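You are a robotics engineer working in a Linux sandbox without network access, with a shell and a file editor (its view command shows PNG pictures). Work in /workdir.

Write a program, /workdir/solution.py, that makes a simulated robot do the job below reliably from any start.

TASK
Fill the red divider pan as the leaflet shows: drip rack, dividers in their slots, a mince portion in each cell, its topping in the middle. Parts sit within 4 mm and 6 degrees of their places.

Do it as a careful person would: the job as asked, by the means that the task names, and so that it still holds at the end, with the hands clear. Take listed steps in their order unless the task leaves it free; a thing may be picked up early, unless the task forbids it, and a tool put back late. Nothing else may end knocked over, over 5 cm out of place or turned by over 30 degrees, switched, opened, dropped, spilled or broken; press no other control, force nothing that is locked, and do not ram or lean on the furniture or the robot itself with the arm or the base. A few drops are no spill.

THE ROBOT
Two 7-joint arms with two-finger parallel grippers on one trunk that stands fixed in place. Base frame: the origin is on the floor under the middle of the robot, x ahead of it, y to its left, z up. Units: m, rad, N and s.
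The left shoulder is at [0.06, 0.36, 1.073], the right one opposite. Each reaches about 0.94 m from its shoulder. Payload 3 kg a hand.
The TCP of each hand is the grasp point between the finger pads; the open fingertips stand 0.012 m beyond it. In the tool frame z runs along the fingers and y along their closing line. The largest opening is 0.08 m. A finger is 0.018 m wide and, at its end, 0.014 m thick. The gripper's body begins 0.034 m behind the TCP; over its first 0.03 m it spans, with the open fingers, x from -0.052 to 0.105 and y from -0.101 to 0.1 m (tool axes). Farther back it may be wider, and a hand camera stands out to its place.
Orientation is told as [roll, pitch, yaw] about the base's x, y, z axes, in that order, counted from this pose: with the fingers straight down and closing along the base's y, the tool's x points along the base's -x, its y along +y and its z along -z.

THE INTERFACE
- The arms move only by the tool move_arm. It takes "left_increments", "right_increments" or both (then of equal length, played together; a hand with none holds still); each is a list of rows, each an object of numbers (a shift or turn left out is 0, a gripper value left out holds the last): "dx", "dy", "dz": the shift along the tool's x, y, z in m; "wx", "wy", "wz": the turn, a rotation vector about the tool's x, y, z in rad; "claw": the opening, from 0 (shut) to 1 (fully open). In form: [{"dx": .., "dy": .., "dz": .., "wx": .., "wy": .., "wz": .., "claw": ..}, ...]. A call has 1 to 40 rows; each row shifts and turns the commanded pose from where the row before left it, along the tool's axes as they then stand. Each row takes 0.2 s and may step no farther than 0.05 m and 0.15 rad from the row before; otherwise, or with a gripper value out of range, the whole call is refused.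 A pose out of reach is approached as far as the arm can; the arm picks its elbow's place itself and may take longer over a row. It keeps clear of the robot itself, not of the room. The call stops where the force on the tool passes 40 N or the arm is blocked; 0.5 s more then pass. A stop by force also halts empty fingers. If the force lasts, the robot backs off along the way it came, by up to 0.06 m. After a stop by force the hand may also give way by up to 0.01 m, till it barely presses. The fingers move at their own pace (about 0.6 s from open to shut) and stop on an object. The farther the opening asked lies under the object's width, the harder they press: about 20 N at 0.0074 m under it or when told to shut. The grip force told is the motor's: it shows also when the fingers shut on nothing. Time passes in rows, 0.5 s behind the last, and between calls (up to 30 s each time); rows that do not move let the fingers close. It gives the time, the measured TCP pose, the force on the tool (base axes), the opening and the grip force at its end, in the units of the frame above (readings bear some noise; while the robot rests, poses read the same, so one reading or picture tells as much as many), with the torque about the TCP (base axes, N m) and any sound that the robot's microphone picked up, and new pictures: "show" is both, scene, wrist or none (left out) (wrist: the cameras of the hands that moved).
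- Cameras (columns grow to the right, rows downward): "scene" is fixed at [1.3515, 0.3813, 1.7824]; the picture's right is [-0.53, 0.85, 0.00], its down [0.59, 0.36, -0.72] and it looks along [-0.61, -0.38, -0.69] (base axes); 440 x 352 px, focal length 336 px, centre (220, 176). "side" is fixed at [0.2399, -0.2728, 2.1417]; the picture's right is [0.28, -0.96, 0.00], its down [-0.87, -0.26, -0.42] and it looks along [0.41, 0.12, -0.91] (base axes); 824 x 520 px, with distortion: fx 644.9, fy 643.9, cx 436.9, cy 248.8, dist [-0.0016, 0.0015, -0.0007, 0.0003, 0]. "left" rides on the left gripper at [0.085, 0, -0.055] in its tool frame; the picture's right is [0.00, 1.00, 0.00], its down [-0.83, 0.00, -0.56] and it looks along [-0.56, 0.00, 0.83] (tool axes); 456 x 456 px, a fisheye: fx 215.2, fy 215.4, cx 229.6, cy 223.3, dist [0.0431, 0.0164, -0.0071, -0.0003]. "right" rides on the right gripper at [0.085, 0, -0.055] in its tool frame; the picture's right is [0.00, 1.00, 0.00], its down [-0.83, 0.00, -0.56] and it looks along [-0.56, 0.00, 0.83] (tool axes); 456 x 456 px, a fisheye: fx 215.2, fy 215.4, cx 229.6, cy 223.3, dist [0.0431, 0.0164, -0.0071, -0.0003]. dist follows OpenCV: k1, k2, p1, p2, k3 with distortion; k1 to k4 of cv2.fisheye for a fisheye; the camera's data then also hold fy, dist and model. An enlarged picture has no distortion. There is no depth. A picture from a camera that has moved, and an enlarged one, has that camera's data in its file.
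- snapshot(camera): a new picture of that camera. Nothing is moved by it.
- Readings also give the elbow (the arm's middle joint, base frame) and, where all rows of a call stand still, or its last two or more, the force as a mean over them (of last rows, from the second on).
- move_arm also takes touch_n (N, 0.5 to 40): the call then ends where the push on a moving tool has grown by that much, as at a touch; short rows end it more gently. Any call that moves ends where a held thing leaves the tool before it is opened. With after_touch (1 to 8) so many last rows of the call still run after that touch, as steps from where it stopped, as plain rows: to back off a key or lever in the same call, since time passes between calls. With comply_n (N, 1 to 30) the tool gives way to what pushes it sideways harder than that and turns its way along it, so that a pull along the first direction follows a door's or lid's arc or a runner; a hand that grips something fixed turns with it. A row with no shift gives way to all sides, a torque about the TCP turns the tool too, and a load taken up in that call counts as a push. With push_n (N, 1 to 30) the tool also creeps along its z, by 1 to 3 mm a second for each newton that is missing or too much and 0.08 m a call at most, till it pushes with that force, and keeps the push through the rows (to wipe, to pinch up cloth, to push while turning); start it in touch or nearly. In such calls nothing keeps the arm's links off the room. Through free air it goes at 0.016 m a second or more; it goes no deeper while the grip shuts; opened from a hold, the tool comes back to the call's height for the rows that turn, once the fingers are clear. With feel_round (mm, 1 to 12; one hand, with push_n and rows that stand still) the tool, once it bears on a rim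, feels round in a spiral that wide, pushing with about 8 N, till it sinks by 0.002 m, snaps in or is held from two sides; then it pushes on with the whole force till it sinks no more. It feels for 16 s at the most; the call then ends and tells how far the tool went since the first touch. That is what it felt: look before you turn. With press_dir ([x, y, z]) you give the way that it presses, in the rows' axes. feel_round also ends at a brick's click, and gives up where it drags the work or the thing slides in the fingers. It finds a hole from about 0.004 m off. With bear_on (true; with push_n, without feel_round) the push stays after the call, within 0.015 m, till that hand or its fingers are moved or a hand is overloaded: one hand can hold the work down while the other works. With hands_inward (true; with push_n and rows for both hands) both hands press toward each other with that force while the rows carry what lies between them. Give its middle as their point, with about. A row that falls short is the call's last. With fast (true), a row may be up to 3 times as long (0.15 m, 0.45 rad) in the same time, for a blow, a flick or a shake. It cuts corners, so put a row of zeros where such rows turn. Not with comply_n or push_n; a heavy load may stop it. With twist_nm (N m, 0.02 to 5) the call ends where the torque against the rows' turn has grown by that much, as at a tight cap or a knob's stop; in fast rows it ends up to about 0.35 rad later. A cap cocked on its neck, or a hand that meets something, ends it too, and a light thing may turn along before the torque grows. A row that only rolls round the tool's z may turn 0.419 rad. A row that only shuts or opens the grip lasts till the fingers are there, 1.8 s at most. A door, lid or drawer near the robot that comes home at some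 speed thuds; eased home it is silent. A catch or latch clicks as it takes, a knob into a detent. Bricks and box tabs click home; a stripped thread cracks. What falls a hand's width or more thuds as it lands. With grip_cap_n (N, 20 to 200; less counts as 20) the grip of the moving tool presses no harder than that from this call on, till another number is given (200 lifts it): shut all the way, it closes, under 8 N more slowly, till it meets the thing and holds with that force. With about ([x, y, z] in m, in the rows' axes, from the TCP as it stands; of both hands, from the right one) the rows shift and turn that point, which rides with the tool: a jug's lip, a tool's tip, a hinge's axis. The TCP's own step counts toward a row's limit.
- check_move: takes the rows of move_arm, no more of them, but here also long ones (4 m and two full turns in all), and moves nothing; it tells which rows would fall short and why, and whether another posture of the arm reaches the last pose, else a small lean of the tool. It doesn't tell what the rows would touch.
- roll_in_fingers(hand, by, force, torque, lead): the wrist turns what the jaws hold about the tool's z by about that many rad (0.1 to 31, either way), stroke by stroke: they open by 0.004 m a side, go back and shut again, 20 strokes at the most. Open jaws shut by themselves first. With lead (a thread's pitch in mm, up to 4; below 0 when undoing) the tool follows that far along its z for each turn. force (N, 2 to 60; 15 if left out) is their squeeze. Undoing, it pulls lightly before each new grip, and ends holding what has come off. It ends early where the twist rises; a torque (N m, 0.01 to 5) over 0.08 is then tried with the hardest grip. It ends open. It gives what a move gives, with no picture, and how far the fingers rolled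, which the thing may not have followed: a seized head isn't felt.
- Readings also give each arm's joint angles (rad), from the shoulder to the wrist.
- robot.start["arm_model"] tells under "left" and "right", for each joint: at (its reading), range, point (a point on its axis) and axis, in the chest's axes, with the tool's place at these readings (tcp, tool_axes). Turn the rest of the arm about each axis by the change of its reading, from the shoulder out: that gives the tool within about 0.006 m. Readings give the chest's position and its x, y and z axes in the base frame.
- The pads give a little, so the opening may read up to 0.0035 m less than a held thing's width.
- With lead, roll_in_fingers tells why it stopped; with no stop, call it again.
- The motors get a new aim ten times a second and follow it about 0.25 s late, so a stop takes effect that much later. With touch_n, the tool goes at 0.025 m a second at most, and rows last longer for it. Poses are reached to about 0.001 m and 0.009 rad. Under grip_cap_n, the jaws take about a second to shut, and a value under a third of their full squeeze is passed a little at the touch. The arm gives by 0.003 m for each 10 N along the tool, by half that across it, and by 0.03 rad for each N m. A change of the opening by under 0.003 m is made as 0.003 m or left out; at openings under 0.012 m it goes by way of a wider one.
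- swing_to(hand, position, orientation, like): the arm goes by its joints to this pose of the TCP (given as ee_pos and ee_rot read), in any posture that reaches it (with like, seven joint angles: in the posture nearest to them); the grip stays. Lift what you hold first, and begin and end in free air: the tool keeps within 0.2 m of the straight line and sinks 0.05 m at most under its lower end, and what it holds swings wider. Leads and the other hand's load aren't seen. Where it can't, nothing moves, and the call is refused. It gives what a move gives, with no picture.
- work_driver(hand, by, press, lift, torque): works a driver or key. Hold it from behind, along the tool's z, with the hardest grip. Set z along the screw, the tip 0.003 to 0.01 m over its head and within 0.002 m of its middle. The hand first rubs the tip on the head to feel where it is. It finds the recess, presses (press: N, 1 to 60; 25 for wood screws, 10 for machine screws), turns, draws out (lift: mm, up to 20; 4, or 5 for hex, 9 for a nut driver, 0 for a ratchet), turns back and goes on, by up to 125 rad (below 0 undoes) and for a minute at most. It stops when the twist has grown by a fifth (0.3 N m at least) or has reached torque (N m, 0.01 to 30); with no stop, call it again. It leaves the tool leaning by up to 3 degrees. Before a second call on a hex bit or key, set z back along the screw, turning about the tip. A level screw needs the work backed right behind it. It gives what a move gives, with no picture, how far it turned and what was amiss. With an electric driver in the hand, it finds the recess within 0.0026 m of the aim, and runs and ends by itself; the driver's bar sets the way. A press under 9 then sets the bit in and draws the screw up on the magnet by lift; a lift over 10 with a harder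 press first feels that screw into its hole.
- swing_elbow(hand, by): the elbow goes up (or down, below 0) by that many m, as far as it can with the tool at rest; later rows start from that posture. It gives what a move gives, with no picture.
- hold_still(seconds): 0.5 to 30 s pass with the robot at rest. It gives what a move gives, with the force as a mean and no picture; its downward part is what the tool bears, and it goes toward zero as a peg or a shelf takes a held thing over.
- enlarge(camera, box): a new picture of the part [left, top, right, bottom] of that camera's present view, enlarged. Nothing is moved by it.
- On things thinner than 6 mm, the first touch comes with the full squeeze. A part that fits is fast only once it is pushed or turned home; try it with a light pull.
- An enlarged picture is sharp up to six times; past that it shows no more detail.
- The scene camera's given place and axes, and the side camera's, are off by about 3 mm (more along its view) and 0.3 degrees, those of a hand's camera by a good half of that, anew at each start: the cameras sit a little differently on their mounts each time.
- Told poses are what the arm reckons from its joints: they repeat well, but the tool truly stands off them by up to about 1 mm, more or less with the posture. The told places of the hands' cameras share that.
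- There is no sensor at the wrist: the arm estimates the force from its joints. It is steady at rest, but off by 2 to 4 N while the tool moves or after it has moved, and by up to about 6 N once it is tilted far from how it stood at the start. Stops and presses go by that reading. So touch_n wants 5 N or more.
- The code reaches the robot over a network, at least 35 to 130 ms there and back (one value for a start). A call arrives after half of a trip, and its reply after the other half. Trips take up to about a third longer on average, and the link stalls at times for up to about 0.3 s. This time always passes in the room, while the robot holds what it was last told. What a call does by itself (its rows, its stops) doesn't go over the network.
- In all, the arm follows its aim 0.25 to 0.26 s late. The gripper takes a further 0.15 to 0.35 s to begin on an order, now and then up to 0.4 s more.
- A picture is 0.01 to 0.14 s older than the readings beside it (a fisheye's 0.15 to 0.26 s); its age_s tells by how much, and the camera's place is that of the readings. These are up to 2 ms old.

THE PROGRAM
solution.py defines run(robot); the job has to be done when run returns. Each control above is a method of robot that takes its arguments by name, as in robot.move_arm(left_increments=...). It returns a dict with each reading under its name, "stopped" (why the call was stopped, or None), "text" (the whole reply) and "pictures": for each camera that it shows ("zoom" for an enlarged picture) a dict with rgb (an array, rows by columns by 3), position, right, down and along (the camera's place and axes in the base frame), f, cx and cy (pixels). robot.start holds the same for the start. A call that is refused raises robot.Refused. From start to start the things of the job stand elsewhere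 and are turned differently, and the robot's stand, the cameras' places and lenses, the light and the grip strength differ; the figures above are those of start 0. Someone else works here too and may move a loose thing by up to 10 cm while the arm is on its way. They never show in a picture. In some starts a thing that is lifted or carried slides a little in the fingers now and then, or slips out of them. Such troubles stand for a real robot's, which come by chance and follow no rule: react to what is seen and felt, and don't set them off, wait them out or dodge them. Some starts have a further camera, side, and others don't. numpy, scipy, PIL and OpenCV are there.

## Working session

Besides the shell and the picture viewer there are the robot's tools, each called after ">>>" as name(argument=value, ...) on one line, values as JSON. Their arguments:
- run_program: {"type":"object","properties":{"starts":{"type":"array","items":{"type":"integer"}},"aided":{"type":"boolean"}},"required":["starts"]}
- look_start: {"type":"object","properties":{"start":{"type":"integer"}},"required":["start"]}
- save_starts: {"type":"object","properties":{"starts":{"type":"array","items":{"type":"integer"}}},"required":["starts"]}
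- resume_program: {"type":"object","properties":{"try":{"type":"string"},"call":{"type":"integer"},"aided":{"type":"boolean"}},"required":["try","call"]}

Start 0 reads:
time_s: 0.0
left_ee_pos: [0.5149, 0.3256, 1.2146]
left_ee_rot: [0.0, 0.0, -0.002]
left_wrist_force: [0.0, 0.0, 0.0]
left_torque: [0.0, 0.0, 0.0]
left_finger_gap: 0.0801
left_grasp_force: 0.0
left_joint angles: [-0.017, -0.33, 0.079, 2.053, 0.024, 1.419, 0.052]
left_elbow: [0.036, 0.3531, 1.399]
right_ee_pos: [0.5018, -0.1776, 1.2393]
right_ee_rot: [0.0, 0.0, 0.0]
right_wrist_force: [0.0, 0.0, 0.0]
right_torque: [0.0, 0.0, 0.0]
right_finger_gap: 0.0801
right_grasp_force: 0.1
right_joint angles: [0.223, -0.258, 0.145, 1.918, 0.037, 1.478, 0.361]
right_elbow: [0.0559, -0.3489, 1.399]
chest position: [-0.0, -0.0001, 1.073]
chest axes: [[1.0, -0.0002, 0.0], [0.0002, 1.0, 0.0], [0.0, 0.0, 1.0]]
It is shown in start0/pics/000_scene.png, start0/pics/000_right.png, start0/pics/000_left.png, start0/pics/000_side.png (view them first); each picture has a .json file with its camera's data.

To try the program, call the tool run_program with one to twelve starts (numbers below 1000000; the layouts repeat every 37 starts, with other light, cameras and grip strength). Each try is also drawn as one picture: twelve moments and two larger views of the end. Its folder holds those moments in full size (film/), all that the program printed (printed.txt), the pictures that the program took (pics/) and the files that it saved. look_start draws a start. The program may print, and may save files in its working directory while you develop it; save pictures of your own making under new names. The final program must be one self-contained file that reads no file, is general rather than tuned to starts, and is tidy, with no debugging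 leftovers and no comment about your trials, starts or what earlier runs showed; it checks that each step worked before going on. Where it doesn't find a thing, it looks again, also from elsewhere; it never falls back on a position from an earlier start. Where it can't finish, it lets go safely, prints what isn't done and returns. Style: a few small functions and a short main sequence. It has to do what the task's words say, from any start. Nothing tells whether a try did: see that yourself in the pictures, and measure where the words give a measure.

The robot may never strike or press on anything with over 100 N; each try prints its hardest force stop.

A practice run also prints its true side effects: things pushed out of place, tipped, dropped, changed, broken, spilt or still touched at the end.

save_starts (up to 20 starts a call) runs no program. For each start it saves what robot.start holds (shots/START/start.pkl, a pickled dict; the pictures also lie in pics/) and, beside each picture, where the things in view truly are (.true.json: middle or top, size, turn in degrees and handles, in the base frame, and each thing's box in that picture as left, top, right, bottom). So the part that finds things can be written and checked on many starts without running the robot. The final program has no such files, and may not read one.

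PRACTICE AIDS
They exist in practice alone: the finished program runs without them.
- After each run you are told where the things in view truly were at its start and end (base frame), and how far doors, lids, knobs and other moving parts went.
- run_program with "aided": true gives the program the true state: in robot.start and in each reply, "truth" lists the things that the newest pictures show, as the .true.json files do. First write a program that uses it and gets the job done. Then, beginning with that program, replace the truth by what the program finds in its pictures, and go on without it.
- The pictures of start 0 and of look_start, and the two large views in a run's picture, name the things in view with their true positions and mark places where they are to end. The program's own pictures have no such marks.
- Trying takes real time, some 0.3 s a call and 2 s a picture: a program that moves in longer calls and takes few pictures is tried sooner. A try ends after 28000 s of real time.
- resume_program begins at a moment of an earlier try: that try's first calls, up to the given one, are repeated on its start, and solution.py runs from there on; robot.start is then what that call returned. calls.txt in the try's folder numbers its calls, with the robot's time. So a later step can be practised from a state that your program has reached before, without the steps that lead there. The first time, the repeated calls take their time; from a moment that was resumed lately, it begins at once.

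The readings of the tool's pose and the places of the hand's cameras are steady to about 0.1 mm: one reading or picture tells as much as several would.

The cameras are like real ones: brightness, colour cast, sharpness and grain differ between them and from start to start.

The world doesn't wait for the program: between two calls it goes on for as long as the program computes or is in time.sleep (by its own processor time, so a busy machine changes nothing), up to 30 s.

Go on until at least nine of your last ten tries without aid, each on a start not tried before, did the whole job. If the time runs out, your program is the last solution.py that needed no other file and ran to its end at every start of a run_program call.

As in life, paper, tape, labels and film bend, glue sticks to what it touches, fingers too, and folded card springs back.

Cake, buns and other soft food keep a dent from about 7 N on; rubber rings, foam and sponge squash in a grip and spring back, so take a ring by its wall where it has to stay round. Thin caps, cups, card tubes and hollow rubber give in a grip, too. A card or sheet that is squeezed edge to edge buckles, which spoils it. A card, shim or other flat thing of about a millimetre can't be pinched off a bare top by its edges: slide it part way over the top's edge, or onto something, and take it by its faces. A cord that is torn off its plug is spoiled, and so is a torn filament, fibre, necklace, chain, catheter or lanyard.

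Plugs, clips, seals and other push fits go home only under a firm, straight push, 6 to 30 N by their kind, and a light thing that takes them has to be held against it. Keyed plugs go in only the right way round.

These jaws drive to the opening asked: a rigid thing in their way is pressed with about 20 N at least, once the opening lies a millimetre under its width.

```bash
cd /workdir; ls -laR . | head -50; for f in start0/pics/*.json; do echo $f; cat $f; echo; done; nproc; free -g; python3 -c "import numpy, scipy, cv2, PIL; print(numpy.__version__, scipy.__version__, cv2.__version__, PIL.__version__)"; pip list 2>/dev/null
```

```text
.:
total 16
drwxr-xr-x  4 agent agent 4096 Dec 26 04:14 .
drwxr-xr-x 22 root  root  4096 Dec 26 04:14 ..
drwxr-xr-x  2 agent agent 4096 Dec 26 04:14 pics
drwxr-xr-x  3 agent agent 4096 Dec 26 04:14 start0

./pics:
total 8
drwxr-xr-x 2 agent agent 4096 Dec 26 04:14 .
drwxr-xr-x 4 agent agent 4096 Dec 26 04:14 ..

./start0:
total 12
drwxr-xr-x 3 agent agent 4096 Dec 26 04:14 .
drwxr-xr-x 4 agent agent 4096 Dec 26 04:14 ..
drwxr-xr-x 2 agent agent 4096 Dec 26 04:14 pics

./start0/pics:
total 1484
drwxr-xr-x 2 agent agent   4096 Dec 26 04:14 .
drwxr-xr-x 3 agent agent   4096 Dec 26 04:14 ..
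-rw-r--r-- 1 agent agent    273 Jan  1  1970 000_left.json
-rw-r--r-- 1 agent agent 292840 Jan  1  1970 000_left.png
-rw-r--r-- 1 agent agent    275 Jan  1  1970 000_right.json
-rw-r--r-- 1 agent agent 300507 Jan  1  1970 000_right.png
-rw-r--r-- 1 agent agent    197 Jan  1  1970 000_scene.json
-rw-r--r-- 1 agent agent 275115 Jan  1  1970 000_scene.png
-rw-r--r-- 1 agent agent    277 Jan  1  1970 000_side.json
-rw-r--r-- 1 agent agent 614845 Jan  1  1970 000_side.png
start0/pics/000_left.json
{"position": [0.4292, 0.3251, 1.2694], "right": [0.0006, 1.0, 0.0003], "down": [0.8277, -0.0007, 0.5611], "along": [0.5611, -0.0002, -0.8277], "f": 215.2, "cx": 229.6, "cy": 223.3, "fy": 215.4, "dist": [0.0431, 0.0164, -0.0071, -0.0003], "model": "fisheye", "age_s": 0.214}
start0/pics/000_right.json
{"position": [0.4182, -0.1776, 1.2936], "right": [-0.0001, 1.0, -0.0005], "down": [0.8274, 0.0004, 0.5616], "along": [0.5616, -0.0004, -0.8274], "f": 215.2, "cx": 229.6, "cy": 223.3, "fy": 215.4, "dist": [0.0431, 0.0164, -0.0071, -0.0003], "model": "fisheye", "age_s": 0.229}
start0/pics/000_scene.json
{"position": [1.3515, 0.3813, 1.7824], "right": [-0.5264, 0.8502, 0.0], "down": [0.5881, 0.3641, -0.7222], "along": [-0.614, -0.3802, -0.6917], "f": 335.8, "cx": 220.0, "cy": 176.0, "age_s": 0.107}
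start0/pics/000_side.json
{"position": [0.2399, -0.2728, 2.1417], "right": [0.283, -0.9591, 0.0], "down": [-0.8685, -0.2563, -0.4242], "along": [0.4068, 0.1201, -0.9056], "f": 644.9, "cx": 436.9, "cy": 248.8, "fy": 643.9, "dist": [-0.0016, 0.0015, -0.0007, 0.0003, 0], "model": "radial", "age_s": 0.114}
2
               total        used        free      shared  buff/cache   available
Mem:               3           0           3           0           0           3
Swap:              0           0           0
2.3.5 1.16.1 4.12.0 12.3.0
```

View /workdir/start0/pics/000_scene.png

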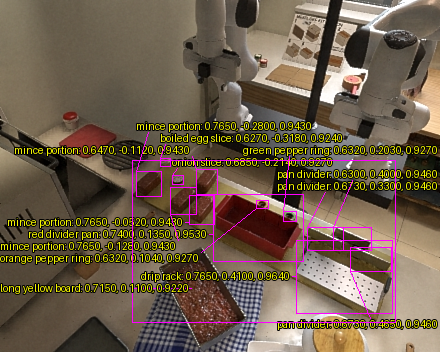

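View /workdir/start0/pics/000_side.png

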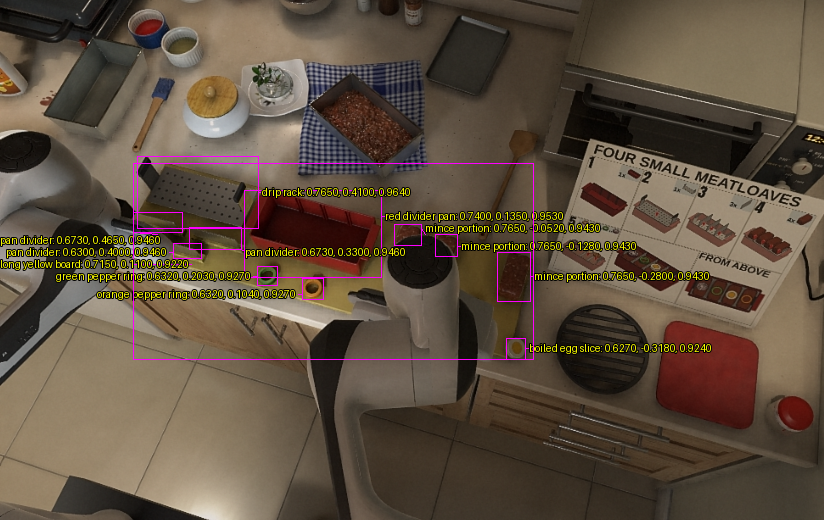

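View /workdir/start0/pics/000_left.png

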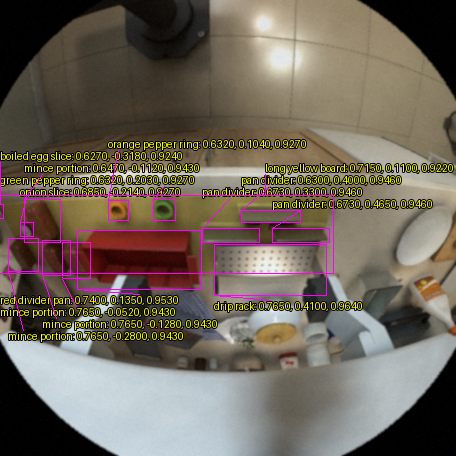

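View /workdir/start0/pics/000_right.png

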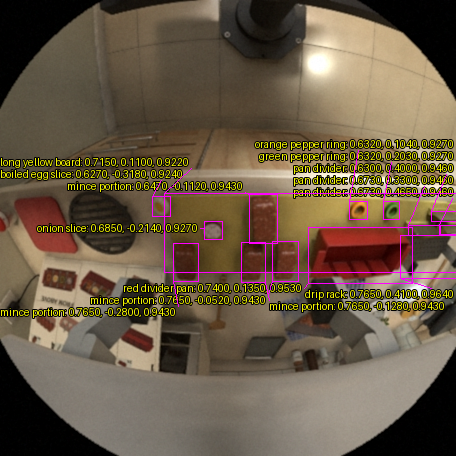

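>>> save_starts(starts=[0,1,2,3,4,5,6,7,8,9,10,11,12,13,14,15,16,17,18,19])

```text
shots/0: start.pkl, pics/000_scene.true.json, pics/000_right.true.json, pics/000_left.true.json, pics/000_side.true.json
shots/1: start.pkl, pics/000_scene.true.json, pics/000_right.true.json, pics/000_left.true.json, pics/000_side.true.json
shots/2: start.pkl, pics/000_scene.true.json, pics/000_right.true.json, pics/000_left.true.json, pics/000_side.true.json
shots/3: start.pkl, pics/000_scene.true.json, pics/000_right.true.json, pics/000_left.true.json, pics/000_side.true.json
shots/4: start.pkl, pics/000_scene.true.json, pics/000_right.true.json, pics/000_left.true.json, pics/000_side.true.json
shots/5: start.pkl, pics/000_scene.true.json, pics/000_right.true.json, pics/000_left.true.json, pics/000_side.true.json
shots/6: start.pkl, pics/000_scene.true.json, pics/000_right.true.json, pics/000_left.true.json, pics/000_side.true.json
shots/7: start.pkl, pics/000_scene.true.json, pics/000_right.true.json, pics/000_left.true.json, pics/000_side.true.json
shots/8: start.pkl, pics/000_scene.true.json, pics/000_right.true.json, pics/000_left.true.json, pics/000_side.true.json
shots/9: start.pkl, pics/000_scene.true.json, pics/000_right.true.json, pics/000_left.true.json, pics/000_side.true.json
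shots/10: start.pkl, pics/000_scene.true.json, pics/000_right.true.json, pics/000_left.true.json, pics/000_side.true.json
shots/11: start.pkl, pics/000_scene.true.json, pics/000_right.true.json, pics/000_left.true.json, pics/000_side.true.json
shots/12: start.pkl, pics/000_scene.true.json, pics/000_right.true.json, pics/000_left.true.json, pics/000_side.true.json
shots/13: start.pkl, pics/000_scene.true.json, pics/000_right.true.json, pics/000_left.true.json, pics/000_side.true.json
shots/14: start.pkl, pics/000_scene.true.json, pics/000_right.true.json, pics/000_left.true.json, pics/000_side.true.json
shots/15: start.pkl, pics/000_scene.true.json, pics/000_right.true.json, pics/000_left.true.json, pics/000_side.true.json
shots/16: start.pkl, pics/000_scene.true.json, pics/000_right.true.json, pics/000_left.true.json, pics/000_side.true.json
shots/17: start.pkl, pics/000_scene.true.json, pics/000_right.true.json, pics/000_left.true.json, pics/000_side.true.json
shots/18: start.pkl, pics/000_scene.true.json, pics/000_right.true.json, pics/000_left.true.json, pics/000_side.true.json
shots/19: start.pkl, pics/000_scene.true.json, pics/000_right.true.json, pics/000_left.true.json, pics/000_side.true.json
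```

>>> look_start(start=1)

```text
time_s: 0.0
left_ee_pos: [0.6522, 0.2313, 1.1977]
left_ee_rot: [-0.004, 0.007, -0.005]
left_wrist_force: [0.0, 0.0, 0.0]
left_torque: [0.0, 0.0, 0.0]
left_finger_gap: 0.08
left_grasp_force: 0.0
left_joint angles: [0.129, 0.147, 0.091, 1.555, -0.009, 1.445, 0.216]
left_elbow: [0.185, 0.3361, 1.3742]
right_ee_pos: [0.6095, -0.2434, 1.2198]
right_ee_rot: [0.0, 0.0, 0.0]
right_wrist_force: [0.0, 0.0, 0.0]
right_torque: [0.0, 0.0, 0.0]
right_finger_gap: 0.08
right_grasp_force: 0.1
right_joint angles: [0.124, 0.002, 0.086, 1.684, 0.0, 1.456, 0.209]
right_elbow: [0.141, -0.3431, 1.389]
chest position: [0.0, -0.0001, 1.073]
chest axes: [[1.0, -0.0002, 0.0], [0.0002, 1.0, 0.0], [0.0, 0.0, 1.0]]
pictures: runs/002_start1/pics/000_scene.png, runs/002_start1/pics/000_right.png, runs/002_start1/pics/000_left.png, runs/002_start1/pics/000_side.png
```

>>> save_starts(starts=[20,21,22,23,24,25,26,27,28,29,30,31,32,33,34,35,36,37,38,39])

```text
shots/20: start.pkl, pics/000_scene.true.json, pics/000_right.true.json, pics/000_left.true.json, pics/000_side.true.json
shots/21: start.pkl, pics/000_scene.true.json, pics/000_right.true.json, pics/000_left.true.json, pics/000_side.true.json
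shots/22: start.pkl, pics/000_scene.true.json, pics/000_right.true.json, pics/000_left.true.json, pics/000_side.true.json
shots/23: start.pkl, pics/000_scene.true.json, pics/000_right.true.json, pics/000_left.true.json, pics/000_side.true.json
shots/24: start.pkl, pics/000_scene.true.json, pics/000_right.true.json, pics/000_left.true.json, pics/000_side.true.json
shots/25: start.pkl, pics/000_scene.true.json, pics/000_right.true.json, pics/000_left.true.json, pics/000_side.true.json
shots/26: start.pkl, pics/000_scene.true.json, pics/000_right.true.json, pics/000_left.true.json, pics/000_side.true.json
shots/27: start.pkl, pics/000_scene.true.json, pics/000_right.true.json, pics/000_left.true.json, pics/000_side.true.json
shots/28: start.pkl, pics/000_scene.true.json, pics/000_right.true.json, pics/000_left.true.json, pics/000_side.true.json
shots/29: start.pkl, pics/000_scene.true.json, pics/000_right.true.json, pics/000_left.true.json, pics/000_side.true.json
shots/30: start.pkl, pics/000_scene.true.json, pics/000_right.true.json, pics/000_left.true.json, pics/000_side.true.json
shots/31: start.pkl, pics/000_scene.true.json, pics/000_right.true.json, pics/000_left.true.json, pics/000_side.true.json
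shots/32: start.pkl, pics/000_scene.true.json, pics/000_right.true.json, pics/000_left.true.json, pics/000_side.true.json
shots/33: start.pkl, pics/000_scene.true.json, pics/000_right.true.json, pics/000_left.true.json, pics/000_side.true.json
shots/34: start.pkl, pics/000_scene.true.json, pics/000_right.true.json, pics/000_left.true.json, pics/000_side.true.json
shots/35: start.pkl, pics/000_scene.true.json, pics/000_right.true.json, pics/000_left.true.json, pics/000_side.true.json
shots/36: start.pkl, pics/000_scene.true.json, pics/000_right.true.json, pics/000_left.true.json, pics/000_side.true.json
shots/37: start.pkl, pics/000_scene.true.json, pics/000_right.true.json, pics/000_left.true.json, pics/000_side.true.json
shots/38: start.pkl, pics/000_scene.true.json, pics/000_right.true.json, pics/000_left.true.json, pics/000_side.true.json
shots/39: start.pkl, pics/000_scene.true.json, pics/000_right.true.json, pics/000_left.true.json, pics/000_side.true.json
```

```bash
cd /workdir; ls shots/0 shots/0/pics; cat shots/0/pics/000_side.true.json; echo; python3 -c "
import pickle
d=pickle.load(open('shots/0/start.pkl','rb'))
for k,v in d.items():
    if k=='pictures':
        for c,p in v.items(): print(c,{a:(b if a!='rgb' else b.shape) for a,b in p.items()})
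    else: print(k,repr(v))
"
```

```text
shots/0:
pics
start.pkl

shots/0/pics:
000_left.json
000_left.png
000_left.true.json
000_right.json
000_right.png
000_right.true.json
000_scene.json
000_scene.png
000_scene.true.json
000_side.json
000_side.png
000_side.true.json
{"time_s": 0.0, "things": [{"name": "red divider pan", "centre": [0.74, 0.135, 0.953], "size": [0.264, 0.112, 0.062], "yaw": -90.0, "tilt": 0, "foot_top_z": [0.922, 0.984], "box": [244, 190, 381, 277]}, {"name": "drip rack", "centre": [0.765, 0.41, 0.964], "size": [0.224, 0.093, 0.084], "yaw": -90.0, "tilt": 0, "foot_top_z": [0.922, 1.006], "box": [137, 156, 258, 228]}, {"name": "pan divider", "centre": [0.673, 0.465, 0.946], "size": [0.104, 0.002, 0.049], "yaw": -90.0, "tilt": 0, "foot_top_z": [0.922, 0.971], "box": [133, 212, 182, 232]}, {"name": "pan divider", "centre": [0.673, 0.33, 0.946], "size": [0.104, 0.002, 0.049], "yaw": -90.0, "tilt": 0, "foot_top_z": [0.922, 0.971], "box": [189, 227, 241, 249]}, {"name": "pan divider", "centre": [0.63, 0.4, 0.946], "size": [0.104, 0.002, 0.049], "yaw": -90.0, "tilt": 0, "foot_top_z": [0.922, 0.971], "box": [173, 243, 201, 258]}, {"name": "mince portion", "centre": [0.765, -0.052, 0.943], "size": [0.047, 0.09, 0.042], "yaw": -88.0, "tilt": 0, "foot_top_z": [0.922, 0.964], "box": [394, 224, 421, 245]}, {"name": "onion slice", "centre": [0.685, -0.214, 0.927], "size": [0.04, 0.04, 0.011], "yaw": -7.0, "tilt": 0, "foot_top_z": [0.922, 0.933]}, {"name": "mince portion", "centre": [0.765, -0.128, 0.943], "size": [0.047, 0.09, 0.042], "yaw": -93.0, "tilt": 0, "foot_top_z": [0.922, 0.964], "box": [435, 234, 457, 256]}, {"name": "green pepper ring", "centre": [0.632, 0.203, 0.927], "size": [0.04, 0.038, 0.011], "yaw": 77.0, "tilt": 0, "foot_top_z": [0.922, 0.933], "box":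 [257, 266, 277, 285]}, {"name": "mince portion", "centre": [0.647, -0.112, 0.943], "size": [0.047, 0.09, 0.042], "yaw": 96.0, "tilt": 0, "foot_top_z": [0.922, 0.964]}, {"name": "boiled egg slice", "centre": [0.627, -0.318, 0.924], "size": [0.04, 0.04, 0.011], "yaw": -17.0, "tilt": 27, "foot_top_z": [0.908, 0.941], "box": [506, 338, 525, 359]}, {"name": "mince portion", "centre": [0.765, -0.28, 0.943], "size": [0.047, 0.09, 0.042], "yaw": -91.0, "tilt": 0, "foot_top_z": [0.922, 0.964], "box": [497, 252, 530, 301]}, {"name": "orange pepper ring", "centre": [0.632, 0.104, 0.927], "size": [0.04, 0.038, 0.011], "yaw": 108.0, "tilt": 0, "foot_top_z": [0.922, 0.933], "box": [302, 278, 323, 299]}, {"name": "long yellow board", "centre": [0.715, 0.11, 0.922], "size": [0.84, 0.22, 0.024], "yaw": -90.0, "tilt": 0, "foot_top_z": [0.91, 0.934], "box": [133, 163, 533, 359]}]}
stopped None
text 'time_s: 0.0\nleft_ee_pos: [0.5149, 0.3256, 1.2146]\nleft_ee_rot: [0.0, 0.0, -0.002]\nleft_wrist_force: [0.0, 0.0, 0.0]\nleft_torque: [0.0, 0.0, 0.0]\nleft_finger_gap: 0.0801\nleft_grasp_force: 0.0\nleft_joint angles: [-0.017, -0.33, 0.079, 2.053, 0.024, 1.419, 0.052]\nleft_elbow: [0.036, 0.3531, 1.399]\nright_ee_pos: [0.5018, -0.1776, 1.2393]\nright_ee_rot: [0.0, 0.0, 0.0]\nright_wrist_force: [0.0, 0.0, 0.0]\nright_torque: [0.0, 0.0, 0.0]\nright_finger_gap: 0.0801\nright_grasp_force: 0.1\nright_joint angles: [0.223, -0.258, 0.145, 1.918, 0.037, 1.478, 0.361]\nright_elbow: [0.0559, -0.3489, 1.399]\nchest position: [-0.0, -0.0001, 1.073]\nchest axes: [[1.0, -0.0002, 0.0], [0.0002, 1.0, 0.0], [0.0, 0.0, 1.0]]'
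time_s 0.0
left_ee_pos [0.5149, 0.3256, 1.2146]
left_ee_rot [0.0, 0.0, -0.002]
left_wrist_force [0.0, 0.0, 0.0]
left_torque [0.0, 0.0, 0.0]
left_finger_gap 0.0801
left_grasp_force 0.0
left_joint angles [-0.017, -0.33, 0.079, 2.053, 0.024, 1.419, 0.052]
left_elbow [0.036, 0.3531, 1.399]
right_ee_pos [0.5018, -0.1776, 1.2393]
right_ee_rot [0.0, 0.0, 0.0]
right_wrist_force [0.0, 0.0, 0.0]
right_torque [0.0, 0.0, 0.0]
right_finger_gap 0.0801
right_grasp_force 0.1
right_joint angles [0.223, -0.258, 0.145, 1.918, 0.037, 1.478, 0.361]
right_elbow [0.0559, -0.3489, 1.399]
chest position [-0.0, -0.0001, 1.073]
chest axes [[1.0, -0.0002, 0.0], [0.0002, 1.0, 0.0], [0.0, 0.0, 1.0]]
scene {'position': array([1.3515, 0.3813, 1.7824]), 'right': array([-0.5264,  0.8502,  0.    ]), 'down': array([ 0.5881,  0.3641, -0.7222]), 'along': array([-0.614 , -0.3802, -0.6917]), 'f': 335.8, 'cx': 220.0, 'cy': 176.0, 'age_s': 0.107, 'rgb': (352, 440, 3)}
right {'position': array([ 0.4182, -0.1776,  1.2936]), 'right': array([-1.e-04,  1.e+00, -5.e-04]), 'down': array([8.274e-01, 4.000e-04, 5.616e-01]), 'along': array([ 5.616e-01, -4.000e-04, -8.274e-01]), 'f': 215.2, 'cx': 229.6, 'cy': 223.3, 'fy': 215.4, 'dist': array([ 0.0431,  0.0164, -0.0071, -0.0003]), 'model': 'fisheye', 'age_s': 0.229, 'rgb': (456, 456, 3)}
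left {'position': array([0.4292, 0.3251, 1.2694]), 'right': array([6.e-04, 1.e+00, 3.e-04]), 'down': array([ 8.277e-01, -7.000e-04,  5.611e-01]), 'along': array([ 5.611e-01, -2.000e-04, -8.277e-01]), 'f': 215.2, 'cx': 229.6, 'cy': 223.3, 'fy': 215.4, 'dist': array([ 0.0431,  0.0164, -0.0071, -0.0003]), 'model': 'fisheye', 'age_s': 0.214, 'rgb': (456, 456, 3)}
side {'position': array([ 0.2399, -0.2728,  2.1417]), 'right': array([ 0.283 , -0.9591,  0.    ]), 'down': array([-0.8685, -0.2563, -0.4242]), 'along': array([ 0.4068,  0.1201, -0.9056]), 'f': 644.9, 'cx': 436.9, 'cy': 248.8, 'fy': 643.9, 'dist': array([-0.0016,  0.0015, -0.0007,  0.0003,  0.    ]), 'model': 'radial', 'age_s': 0.114, 'rgb': (520, 824, 3)}
arm_model {'left': {'at': [-0.0178, -0.32952, 0.07906, 2.05286, 0.02513, 1.41808, 0.05184], 'range': [[-2.86234, 2.86234], [-1.72788, 1.72788], [-2.86234, 2.86234], [0.10472, 3.03687], [-2.86234, 2.86234], [-0.57596, 3.12414], [-3.64774, 2.07694]], 'point': [[0.06, 0.36, 0.0], [0.06, 0.36, 0.0], [-0.0422, 0.3582, 0.299], [0.0357, 0.353, 0.3256], [0.4271, 0.3301, 0.3484], [0.4271, 0.3301, 0.3484], [0.5149, 0.3255, 0.2414]], 'axis': [[0.0, 0.0, -1.0], [-0.0178, 0.9998, 0.0], [0.3235, 0.0058, -0.9462], [0.057, 0.998, 0.0256], [-0.9869, 0.0525, 0.1528], [0.0532, 0.9986, 0.0007], [0.0007, -0.0008, 1.0]], 'slides': [False, False, False, False, False, False, False], 'tcp': [0.5148, 0.3256, 0.1414], 'tool_axes': [[-1.0, 0.0014, 0.0007], [0.0014, 1.0, 0.0008], [-0.0007, 0.0008, -1.0]]}, 'right': {'at': [0.22323, -0.25796, 0.14521, 1.91794, 0.03718, 1.47917, 0.36059], 'range': [[-2.86234, 2.86234], [-1.72788, 1.72788], [-2.86234, 2.86234], [0.10472, 3.03687], [-2.86234, 2.86234], [-0.57596, 3.12414], [-3.64774, 2.07694]], 'point': [[0.06, -0.36, 0.0], [0.06, -0.36, 0.0], [-0.0186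, -0.3778, 0.3055], [0.0557, -0.3487, 0.3264], [0.4195, -0.2084, 0.3733], [0.4195, -0.2084, 0.3733], [0.5019, -0.1774, 0.2663]], 'axis': [[0.0, 0.0, 1.0], [-0.2213, 0.9752, 0.0], [-0.2488, -0.0565, 0.9669], [-0.3554, 0.934, -0.0369], [0.9319, 0.351, -0.0915], [-0.3525, 0.9358, 0.0], [0.0, 0.0001, -1.0]], 'slides': [False, False, False, False, False, False, False], 'tcp': [0.5019, -0.1774, 0.1663], 'tool_axes': [[-1.0, 0.0004, 0.0], [0.0004, 1.0, 0.0001], [0.0, 0.0001, -1.0]]}}
```

```bash
cd /workdir; mkdir -p dev out; cat > dev/common.py <<'E'
import json,glob,pickle,numpy as np,cv2
def truth(s):
    th={}
    out=[]
    for f in sorted(glob.glob(f'/workdir/shots/{s}/pics/*.true.json')):
        for t in json.load(open(f))['things']:
            k=(t['name'],tuple(t['centre']))
            if k not in th: th[k]=t; out.append(t)
    return out
def start(s): return pickle.load(open(f'/workdir/shots/{s}/start.pkl','rb'))
E
python3 - <<'E'
import sys; sys.path.insert(0,'dev')
from common import *
for s in range(40):
    d=start(s)
    print('--',s,list(d['pictures']),d['left_ee_pos'],d['right_ee_pos'],d['chest position'])
    if s<8:
      for t in sorted(truth(s),key=lambda t:t['name']):
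        print('   ',t['name'],t['centre'],t['size'],t['yaw'],t['tilt'],t['foot_top_z'],{k:v for k,v in t.items() if k not in('name','centre','size','yaw','tilt','foot_top_z','box')})
E
```

```text
-- 0 ['scene', 'right', 'left', 'side'] [0.5149, 0.3256, 1.2146] [0.5018, -0.1776, 1.2393] [-0.0, -0.0001, 1.073]
    boiled egg slice [0.627, -0.318, 0.924] [0.04, 0.04, 0.011] -17.0 27 [0.908, 0.941] {}
    drip rack [0.765, 0.41, 0.964] [0.224, 0.093, 0.084] -90.0 0 [0.922, 1.006] {}
    green pepper ring [0.632, 0.203, 0.927] [0.04, 0.038, 0.011] 77.0 0 [0.922, 0.933] {}
    long yellow board [0.715, 0.11, 0.922] [0.84, 0.22, 0.024] -90.0 0 [0.91, 0.934] {}
    mince portion [0.765, -0.052, 0.943] [0.047, 0.09, 0.042] -88.0 0 [0.922, 0.964] {}
    mince portion [0.765, -0.128, 0.943] [0.047, 0.09, 0.042] -93.0 0 [0.922, 0.964] {}
    mince portion [0.647, -0.112, 0.943] [0.047, 0.09, 0.042] 96.0 0 [0.922, 0.964] {}
    mince portion [0.765, -0.28, 0.943] [0.047, 0.09, 0.042] -91.0 0 [0.922, 0.964] {}
    onion slice [0.685, -0.214, 0.927] [0.04, 0.04, 0.011] -7.0 0 [0.922, 0.933] {}
    orange pepper ring [0.632, 0.104, 0.927] [0.04, 0.038, 0.011] 108.0 0 [0.922, 0.933] {}
    pan divider [0.673, 0.465, 0.946] [0.104, 0.002, 0.049] -90.0 0 [0.922, 0.971] {}
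    pan divider [0.673, 0.33, 0.946] [0.104, 0.002, 0.049] -90.0 0 [0.922, 0.971] {}
    pan divider [0.63, 0.4, 0.946] [0.104, 0.002, 0.049] -90.0 0 [0.922, 0.971] {}
    red divider pan [0.74, 0.135, 0.953] [0.264, 0.112, 0.062] -90.0 0 [0.922, 0.984] {}
-- 1 ['scene', 'right', 'left', 'side'] [0.6522, 0.2313, 1.1977] [0.6095, -0.2434, 1.2198] [0.0, -0.0001, 1.073]
    bamboo lid [0.968, 0.402, 1.014] [0.11, 0.11, 0.044] -85.0 0 [0.992, 1.036] {}
    boiled egg slice [0.591, -0.264, 0.922] [0.04, 0.04, 0.011] -17.0 21 [0.908, 0.937] {}
    drip rack [0.793, 0.43, 0.96] [0.224, 0.093, 0.084] 108.0 3 [0.913, 1.008] {}
    green pepper ring [0.798, 0.113, 0.927] [0.04, 0.038, 0.011] 128.0 0 [0.922, 0.933] {}
    long yellow board [0.715, 0.06, 0.922] [0.84, 0.22, 0.024] -90.0 0 [0.91, 0.934] {}
    mince portion [0.765, -0.102, 0.943] [0.047, 0.09, 0.042] -88.0 0 [0.922, 0.964] {}
    mince portion [0.765, -0.178, 0.943] [0.047, 0.09, 0.042] -93.0 0 [0.922, 0.964] {}
    mince portion [0.765, -0.254, 0.943] [0.047, 0.09, 0.042] -89.0 0 [0.922, 0.964] {}
    mince portion [0.765, -0.33, 0.943] [0.047, 0.09, 0.042] -91.0 0 [0.922, 0.964] {}
    onion slice [0.679, -0.298, 0.927] [0.04, 0.04, 0.011] 159.0 0 [0.922, 0.933] {}
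    orange pepper ring [0.797, -0.037, 0.927] [0.04, 0.038, 0.011] -37.0 0 [0.922, 0.933] {}
    pan divider [0.673, 0.415, 0.946] [0.104, 0.002, 0.049] -90.0 0 [0.922, 0.971] {}
    pan divider [0.673, 0.28, 0.946] [0.104, 0.002, 0.049] -90.0 0 [0.922, 0.971] {}
    pan divider [0.63, 0.35, 0.946] [0.104, 0.002, 0.049] -90.0 0 [0.922, 0.971] {}
    red divider pan [0.685, 0.068, 0.953] [0.264, 0.112, 0.062] 91.0 0 [0.922, 0.984] {}
    trivet [0.675, -0.53, 0.919] [0.18, 0.18, 0.018] -85.0 0 [0.91, 0.928] {}
-- 2 ['scene', 'right', 'left', 'side'] [0.4574, 0.2328, 1.2839] [0.5168, -0.2, 1.2072] [-0.0002, -0.0002, 1.073]
    boiled egg slice [0.573, -0.315, 0.927] [0.04, 0.04, 0.011] -95.0 0 [0.922, 0.933] {}
    drip rack [0.744, 0.389, 0.964] [0.224, 0.093, 0.084] -109.0 0 [0.922, 1.006] {}
    green pepper ring [0.548, -0.018, 0.924] [0.04, 0.038, 0.011] -159.0 29 [0.907, 0.941] {}
    long yellow board [0.665, 0.06, 0.922] [0.84, 0.22, 0.024] -90.0 0 [0.91, 0.934] {}
    mince portion [0.715, -0.102, 0.943] [0.047, 0.09, 0.042] -88.0 0 [0.922, 0.964] {}
    mince portion [0.715, -0.178, 0.943] [0.047, 0.09, 0.042] -93.0 0 [0.922, 0.964] {}
    mince portion [0.715, -0.254, 0.943] [0.047, 0.09, 0.042] -89.0 0 [0.922, 0.964] {}
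    mince portion [0.715, -0.33, 0.943] [0.047, 0.09, 0.042] -91.0 0 [0.922, 0.964] {}
    onion slice [0.591, -0.174, 0.927] [0.04, 0.04, 0.011] 150.0 0 [0.922, 0.933] {}
    orange pepper ring [0.57, 0.057, 0.927] [0.04, 0.038, 0.011] -86.0 0 [0.922, 0.933] {}
    pan divider [0.623, 0.415, 0.946] [0.104, 0.002, 0.049] -90.0 0 [0.922, 0.971] {}
    pan divider [0.623, 0.28, 0.946] [0.104, 0.002, 0.049] -90.0 0 [0.922, 0.971] {}
    pan divider [0.58, 0.35, 0.946] [0.104, 0.002, 0.049] -90.0 0 [0.922, 0.971] {}
    red divider pan [0.69, 0.085, 0.953] [0.264, 0.112, 0.062] -90.0 0 [0.922, 0.984] {}
    trivet [0.625, -0.53, 0.919] [0.18, 0.18, 0.018] -85.0 0 [0.91, 0.928] {}
-- 3 ['scene', 'right', 'left', 'side'] [0.5423, 0.1552, 1.2096] [0.5466, -0.2768, 1.2598] [-0.0, -0.0, 1.073]
    boiled egg slice [0.642, -0.084, 0.923] [0.04, 0.04, 0.011] 9.0 22 [0.909, 0.936] {}
    drip rack [0.845, 0.45, 0.96] [0.224, 0.093, 0.084] -108.0 3 [0.912, 1.007] {}
    green pepper ring [0.705, -0.102, 0.927] [0.04, 0.038, 0.011] -90.0 0 [0.922, 0.933] {}
    long yellow board [0.765, 0.06, 0.922] [0.84, 0.22, 0.024] -90.0 0 [0.91, 0.934] {}
    mince portion [0.896, -0.087, 0.937] [0.047, 0.09, 0.042] -9.0 20 [0.908, 0.967] {}
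    mince portion [0.815, -0.178, 0.943] [0.047, 0.09, 0.042] -93.0 0 [0.922, 0.964] {}
    mince portion [0.848, -0.28, 0.943] [0.047, 0.09, 0.042] 34.0 0 [0.922, 0.964] {}
    mince portion [0.674, -0.382, 0.937] [0.047, 0.09, 0.042] 82.0 20 [0.909, 0.966] {}
    onion slice [0.669, -0.284, 0.927] [0.04, 0.04, 0.011] -14.0 0 [0.922, 0.933] {}
    orange pepper ring [0.676, -0.168, 0.927] [0.04, 0.038, 0.011] 20.0 0 [0.922, 0.933] {}
    pan divider [0.723, 0.415, 0.946] [0.104, 0.002, 0.049] -90.0 0 [0.922, 0.971] {}
    pan divider [0.723, 0.28, 0.946] [0.104, 0.002, 0.049] -90.0 0 [0.922, 0.971] {}
    pan divider [0.68, 0.35, 0.946] [0.104, 0.002, 0.049] -90.0 0 [0.922, 0.971] {}
    red divider pan [0.79, 0.085, 0.953] [0.264, 0.112, 0.062] -90.0 0 [0.922, 0.984] {}
-- 4 ['scene', 'right', 'left', 'side'] [0.5033, 0.1016, 1.2119] [0.5758, -0.279, 1.1789] [-0.0, -0.0001, 1.073]
    boiled egg slice [0.461, -0.33, 0.927] [0.04, 0.04, 0.011] 38.0 0 [0.922, 0.933] {}
    drip rack [0.615, 0.36, 0.964] [0.224, 0.093, 0.084] -90.0 0 [0.922, 1.006] {}
    green pepper ring [0.486, -0.068, 0.927] [0.04, 0.038, 0.011] 12.0 0 [0.922, 0.933] {}
    long yellow board [0.565, 0.06, 0.922] [0.84, 0.22, 0.024] -90.0 0 [0.91, 0.934] {}
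    mince portion [0.615, -0.102, 0.943] [0.047, 0.09, 0.042] -88.0 0 [0.922, 0.964] {}
    mince portion [0.56, -0.18, 0.943] [0.047, 0.09, 0.042] 107.0 0 [0.922, 0.964] {}
    mince portion [0.615, -0.254, 0.943] [0.047, 0.09, 0.042] -89.0 0 [0.922, 0.964] {}
    mince portion [0.615, -0.33, 0.943] [0.047, 0.09, 0.042] -91.0 0 [0.922, 0.964] {}
    onion slice [0.505, -0.254, 0.927] [0.04, 0.04, 0.011] -90.0 0 [0.922, 0.933] {}
    orange pepper ring [0.44, -0.199, 0.922] [0.04, 0.038, 0.011] -82.0 21 [0.909, 0.935] {}
    pan divider [0.523, 0.415, 0.946] [0.104, 0.002, 0.049] -90.0 0 [0.922, 0.971] {}
    pan divider [0.523, 0.28, 0.946] [0.104, 0.002, 0.049] -90.0 0 [0.922, 0.971] {}
    pan divider [0.48, 0.35, 0.946] [0.104, 0.002, 0.049] -90.0 0 [0.922, 0.971] {}
    red divider pan [0.566, 0.032, 0.953] [0.264, 0.112, 0.062] 178.0 0 [0.922, 0.984] {}
    trivet [0.525, -0.53, 0.919] [0.18, 0.18, 0.018] -85.0 0 [0.91, 0.928] {}
    wooden spatula [0.84, -0.26, 0.916] [0.297, 0.057, 0.011] -6.0 0 [0.91, 0.921] {'handles': [[0.779, -0.254, 0.916]]}
-- 5 ['scene', 'right', 'left', 'side'] [0.6186, 0.2914, 1.2808] [0.6241, -0.2172, 1.2717] [0.0001, 0.0, 1.0731]
    boiled egg slice [0.638, -0.241, 0.927] [0.04, 0.04, 0.011] -5.0 0 [0.922, 0.933] {}
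    drip rack [0.765, 0.46, 0.964] [0.224, 0.093, 0.084] -90.0 0 [0.922, 1.006] {}
    green pepper ring [0.643, 0.116, 0.927] [0.04, 0.038, 0.011] 155.0 0 [0.922, 0.933] {}
    long yellow board [0.715, 0.16, 0.922] [0.84, 0.22, 0.024] -90.0 0 [0.91, 0.934] {}
    mince portion [0.765, -0.002, 0.943] [0.047, 0.09, 0.042] -88.0 0 [0.922, 0.964] {}
    mince portion [0.765, -0.078, 0.943] [0.047, 0.09, 0.042] -93.0 0 [0.922, 0.964] {}
    mince portion [0.765, -0.154, 0.943] [0.047, 0.09, 0.042] -89.0 0 [0.922, 0.964] {}
    mince portion [0.765, -0.23, 0.943] [0.047, 0.09, 0.042] -91.0 0 [0.922, 0.964] {}
    onion slice [0.594, -0.173, 0.923] [0.04, 0.04, 0.011] 32.0 24 [0.907, 0.94] {}
    orange pepper ring [0.629, -0.058, 0.927] [0.04, 0.038, 0.011] 16.0 0 [0.922, 0.933] {}
    pan divider [0.673, 0.515, 0.946] [0.104, 0.002, 0.049] -90.0 0 [0.922, 0.971] {}
    pan divider [0.673, 0.38, 0.946] [0.104, 0.002, 0.049] -90.0 0 [0.922, 0.971] {}
    pan divider [0.63, 0.45, 0.946] [0.104, 0.002, 0.049] -90.0 0 [0.922, 0.971] {}
    red divider pan [0.74, 0.185, 0.953] [0.264, 0.112, 0.062] -90.0 0 [0.922, 0.984] {}
    trivet [0.675, -0.43, 0.919] [0.18, 0.18, 0.018] -85.0 0 [0.91, 0.928] {}
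-- 6 ['scene', 'right', 'left', 'side'] [0.5994, 0.195, 1.2694] [0.607, -0.2623, 1.1777] [0.0001, 0.0001, 1.073]
    boiled egg slice [0.512, -0.365, 0.927] [0.04, 0.04, 0.011] 30.0 0 [0.922, 0.933] {}
    drip rack [0.65, 0.333, 0.964] [0.224, 0.093, 0.084] -90.0 0 [0.922, 1.006] {}
    green pepper ring [0.498, 0.057, 0.927] [0.04, 0.038, 0.011] -2.0 0 [0.922, 0.933] {}
    long yellow board [0.598, 0.033, 0.922] [0.84, 0.22, 0.024] -90.0 0 [0.91, 0.934] {}
    mince portion [0.518, -0.173, 0.943] [0.047, 0.09, 0.042] -131.0 0 [0.922, 0.964] {}
    mince portion [0.688, -0.205, 0.943] [0.047, 0.09, 0.042] 101.0 0 [0.922, 0.964] {}
    mince portion [0.646, -0.281, 0.943] [0.047, 0.09, 0.042] -89.0 0 [0.922, 0.964] {}
    mince portion [0.646, -0.357, 0.943] [0.047, 0.09, 0.042] -91.0 0 [0.922, 0.964] {}
    onion slice [0.681, -0.126, 0.927] [0.04, 0.04, 0.011] 140.0 0 [0.922, 0.933] {}
    orange pepper ring [0.497, -0.087, 0.927] [0.04, 0.038, 0.011] 115.0 0 [0.922, 0.933] {}
    pan divider [0.558, 0.388, 0.946] [0.104, 0.002, 0.049] -90.0 0 [0.922, 0.971] {}
    pan divider [0.557, 0.253, 0.946] [0.104, 0.002, 0.049] -90.0 0 [0.922, 0.971] {}
    pan divider [0.515, 0.324, 0.946] [0.104, 0.002, 0.049] -90.0 0 [0.922, 0.971] {}
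    red divider pan [0.623, 0.058, 0.953] [0.264, 0.112, 0.062] -90.0 0 [0.922, 0.984] {}
    trivet [0.575, -0.58, 0.919] [0.18, 0.18, 0.018] -85.0 0 [0.91, 0.928] {}
    wooden spatula [0.89, -0.31, 0.916] [0.297, 0.057, 0.011] -6.0 0 [0.91, 0.921] {'handles': [[0.829, -0.304, 0.916]]}
-- 7 ['scene', 'right', 'left', 'side'] [0.6115, 0.3039, 1.258] [0.6271, -0.2196, 1.2167] [0.0002, 0.0002, 1.0729]
    boiled egg slice [0.65, -0.215, 0.925] [0.04, 0.04, 0.011] 81.0 33 [0.909, 0.942] {}
    drip rack [0.812, 0.558, 0.961] [0.224, 0.093, 0.084] -98.0 2 [0.915, 1.007] {}
    green pepper ring [0.613, 0.028, 0.927] [0.04, 0.038, 0.011] -101.0 0 [0.922, 0.933] {}
    long yellow board [0.715, 0.21, 0.922] [0.84, 0.22, 0.024] -90.0 0 [0.91, 0.934] {}
    meatloaf leaflet [0.874, -0.455, 1.043] [0.42, 0.193, 0.265] -90.0 0 [0.91, 1.175] {}
    mince portion [0.765, 0.048, 0.943] [0.047, 0.09, 0.042] -88.0 0 [0.922, 0.964] {}
    mince portion [0.765, -0.028, 0.943] [0.047, 0.09, 0.042] -93.0 0 [0.922, 0.964] {}
    mince portion [0.765, -0.104, 0.943] [0.047, 0.09, 0.042] -89.0 0 [0.922, 0.964] {}
    mince portion [0.765, -0.18, 0.943] [0.047, 0.09, 0.042] -91.0 0 [0.922, 0.964] {}
    onion slice [0.598, -0.093, 0.924] [0.04, 0.04, 0.011] -49.0 28 [0.906, 0.943] {}
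    orange pepper ring [0.662, -0.097, 0.927] [0.04, 0.038, 0.011] -87.0 0 [0.922, 0.933] {}
    pan divider [0.673, 0.565, 0.946] [0.104, 0.002, 0.049] -90.0 0 [0.922, 0.971] {}
    pan divider [0.673, 0.43, 0.946] [0.104, 0.002, 0.049] -90.0 0 [0.922, 0.971] {}
    pan divider [0.63, 0.5, 0.946] [0.104, 0.002, 0.049] -90.0 0 [0.922, 0.971] {}
    red divider pan [0.71, 0.235, 0.953] [0.264, 0.112, 0.062] 150.0 0 [0.922, 0.984] {}
    trivet [0.675, -0.38, 0.919] [0.18, 0.18, 0.018] -85.0 0 [0.91, 0.928] {}
-- 8 ['scene', 'right', 'left', 'side'] [0.5322, 0.1786, 1.2385] [0.5342, -0.2476, 1.1875] [-0.0, 0.0, 1.0729]
-- 9 ['scene', 'right', 'left', 'side'] [0.502, 0.2827, 1.2303] [0.5227, -0.1334, 1.2374] [0.0, 0.0001, 1.073]
-- 10 ['scene', 'right', 'left', 'side'] [0.5083, 0.1938, 1.2093] [0.4845, -0.3237, 1.2498] [-0.0, 0.0, 1.073]
-- 11 ['scene', 'right', 'left', 'side'] [0.6156, 0.2272, 1.1737] [0.5258, -0.2628, 1.2132] [0.0001, -0.0, 1.0729]
-- 12 ['scene', 'right', 'left', 'side'] [0.4797, 0.1888, 1.2792] [0.5054, -0.2549, 1.2151] [-0.0, 0.0, 1.073]
-- 13 ['scene', 'right', 'left', 'side'] [0.4987, 0.3993, 1.2793] [0.4788, -0.0776, 1.2602] [-0.0003, 0.0002, 1.073]
-- 14 ['scene', 'right', 'left', 'side'] [0.5893, 0.2911, 1.2633] [0.5836, -0.1987, 1.2359] [0.0001, -0.0001, 1.073]
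-- 15 ['scene', 'right', 'left', 'side'] [0.4837, 0.2453, 1.234] [0.472, -0.1123, 1.2037] [0.0001, -0.0001, 1.0729]
-- 16 ['scene', 'right', 'left', 'side'] [0.6017, 0.1796, 1.238] [0.4925, -0.3149, 1.2183] [0.0, -0.0001, 1.0729]
-- 17 ['scene', 'right', 'left', 'side'] [0.5354, 0.2147, 1.2592] [0.64, -0.2513, 1.2526] [-0.0001, -0.0001, 1.0731]
-- 18 ['scene', 'right', 'left', 'side'] [0.4292, 0.2977, 1.1924] [0.4755, -0.0962, 1.2494] [0.0001, -0.0001, 1.0729]
-- 19 ['scene', 'right', 'left', 'side'] [0.5423, 0.3648, 1.2137] [0.4708, -0.1165, 1.2498] [0.0001, -0.0001, 1.0729]
-- 20 ['scene', 'right', 'left', 'side'] [0.5966, 0.2023, 1.1786] [0.5591, -0.2185, 1.2752] [0.0001, 0.0, 1.073]
-- 21 ['scene', 'right', 'left', 'side'] [0.5727, 0.172, 1.2112] [0.55, -0.2683, 1.1917] [-0.0, -0.0001, 1.073]
-- 22 ['scene', 'right', 'left', 'side'] [0.431, 0.3798, 1.2373] [0.5787, -0.0359, 1.1798] [0.0001, -0.0001, 1.073]
-- 23 ['scene', 'right', 'left', 'side'] [0.5195, 0.2495, 1.2065] [0.5411, -0.1625, 1.2679] [0.0, -0.0, 1.0731]
-- 24 ['scene', 'right', 'left', 'side'] [0.4743, 0.2844, 1.2829] [0.4544, -0.1704, 1.2669] [-0.0, -0.0, 1.0732]
-- 25 ['scene', 'right', 'left', 'side'] [0.4707, 0.2075, 1.2185] [0.4514, -0.2848, 1.1965] [-0.0001, -0.0, 1.073]
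-- 26 ['scene', 'right', 'left', 'side'] [0.4743, 0.2718, 1.2396] [0.5537, -0.1937, 1.2406] [0.0, -0.0001, 1.073]
-- 27 ['scene', 'right', 'left', 'side'] [0.4749, 0.3033, 1.2655] [0.6073, -0.0937, 1.2117] [-0.0001, 0.0001, 1.0731]
-- 28 ['scene', 'right', 'left', 'side'] [0.4712, 0.1145, 1.2477] [0.548, -0.3075, 1.2589] [-0.0, 0.0, 1.073]
-- 29 ['scene', 'right', 'left', 'side'] [0.5048, 0.2225, 1.2782] [0.5886, -0.2664, 1.2205] [-0.0002, 0.0001, 1.0728]
-- 30 ['scene', 'right', 'left', 'side'] [0.6223, 0.2249, 1.187] [0.4552, -0.2535, 1.1955] [-0.0001, 0.0001, 1.073]
-- 31 ['scene', 'right', 'left', 'side'] [0.5647, 0.2377, 1.2656] [0.4744, -0.1999, 1.2249] [-0.0, 0.0001, 1.0731]
-- 32 ['scene', 'right', 'left', 'side'] [0.5288, 0.19, 1.2372] [0.6176, -0.2871, 1.21] [-0.0, 0.0001, 1.073]
-- 33 ['scene', 'right', 'left', 'side'] [0.6153, 0.2401, 1.1856] [0.5827, -0.2265, 1.2788] [-0.0002, 0.0, 1.0728]
-- 34 ['scene', 'right', 'left', 'side'] [0.4814, 0.3523, 1.1944] [0.5291, -0.1255, 1.2454] [0.0, 0.0001, 1.0729]
-- 35 ['scene', 'right', 'left', 'side'] [0.5646, 0.3271, 1.2732] [0.619, -0.2464, 1.1908] [0.0001, 0.0001, 1.073]
-- 36 ['scene', 'right', 'left', 'side'] [0.4599, 0.3242, 1.2786] [0.564, -0.0871, 1.2326] [0.0001, 0.0, 1.0729]
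-- 37 ['scene', 'right', 'left', 'side'] [0.5737, 0.2427, 1.2814] [0.563, -0.2254, 1.2149] [0.0001, -0.0001, 1.073]
-- 38 ['scene', 'right', 'left', 'side'] [0.5891, 0.2631, 1.2434] [0.5518, -0.3022, 1.2794] [-0.0, -0.0, 1.0731]
-- 39 ['scene', 'right', 'left', 'side'] [0.6197, 0.2835, 1.2268] [0.458, -0.1609, 1.2777] [0.0002, 0.0001, 1.0729]
```

```bash
cd /workdir; python3 - <<'E'
import sys; sys.path.insert(0,'dev')
from common import *
d=start(0)
im=d['pictures']['side']['rgb'][:,:,::-1]
cv2.imwrite('out/a.png',cv2.resize(im[120:340,530:824],None,fx=4.5,fy=4.5,interpolation=cv2.INTER_CUBIC))
cv2.imwrite('out/b.png',cv2.resize(im[140:380,110:550],None,fx=3.5,fy=3.5,interpolation=cv2.INTER_CUBIC))
E
```

```text
(no output)
```

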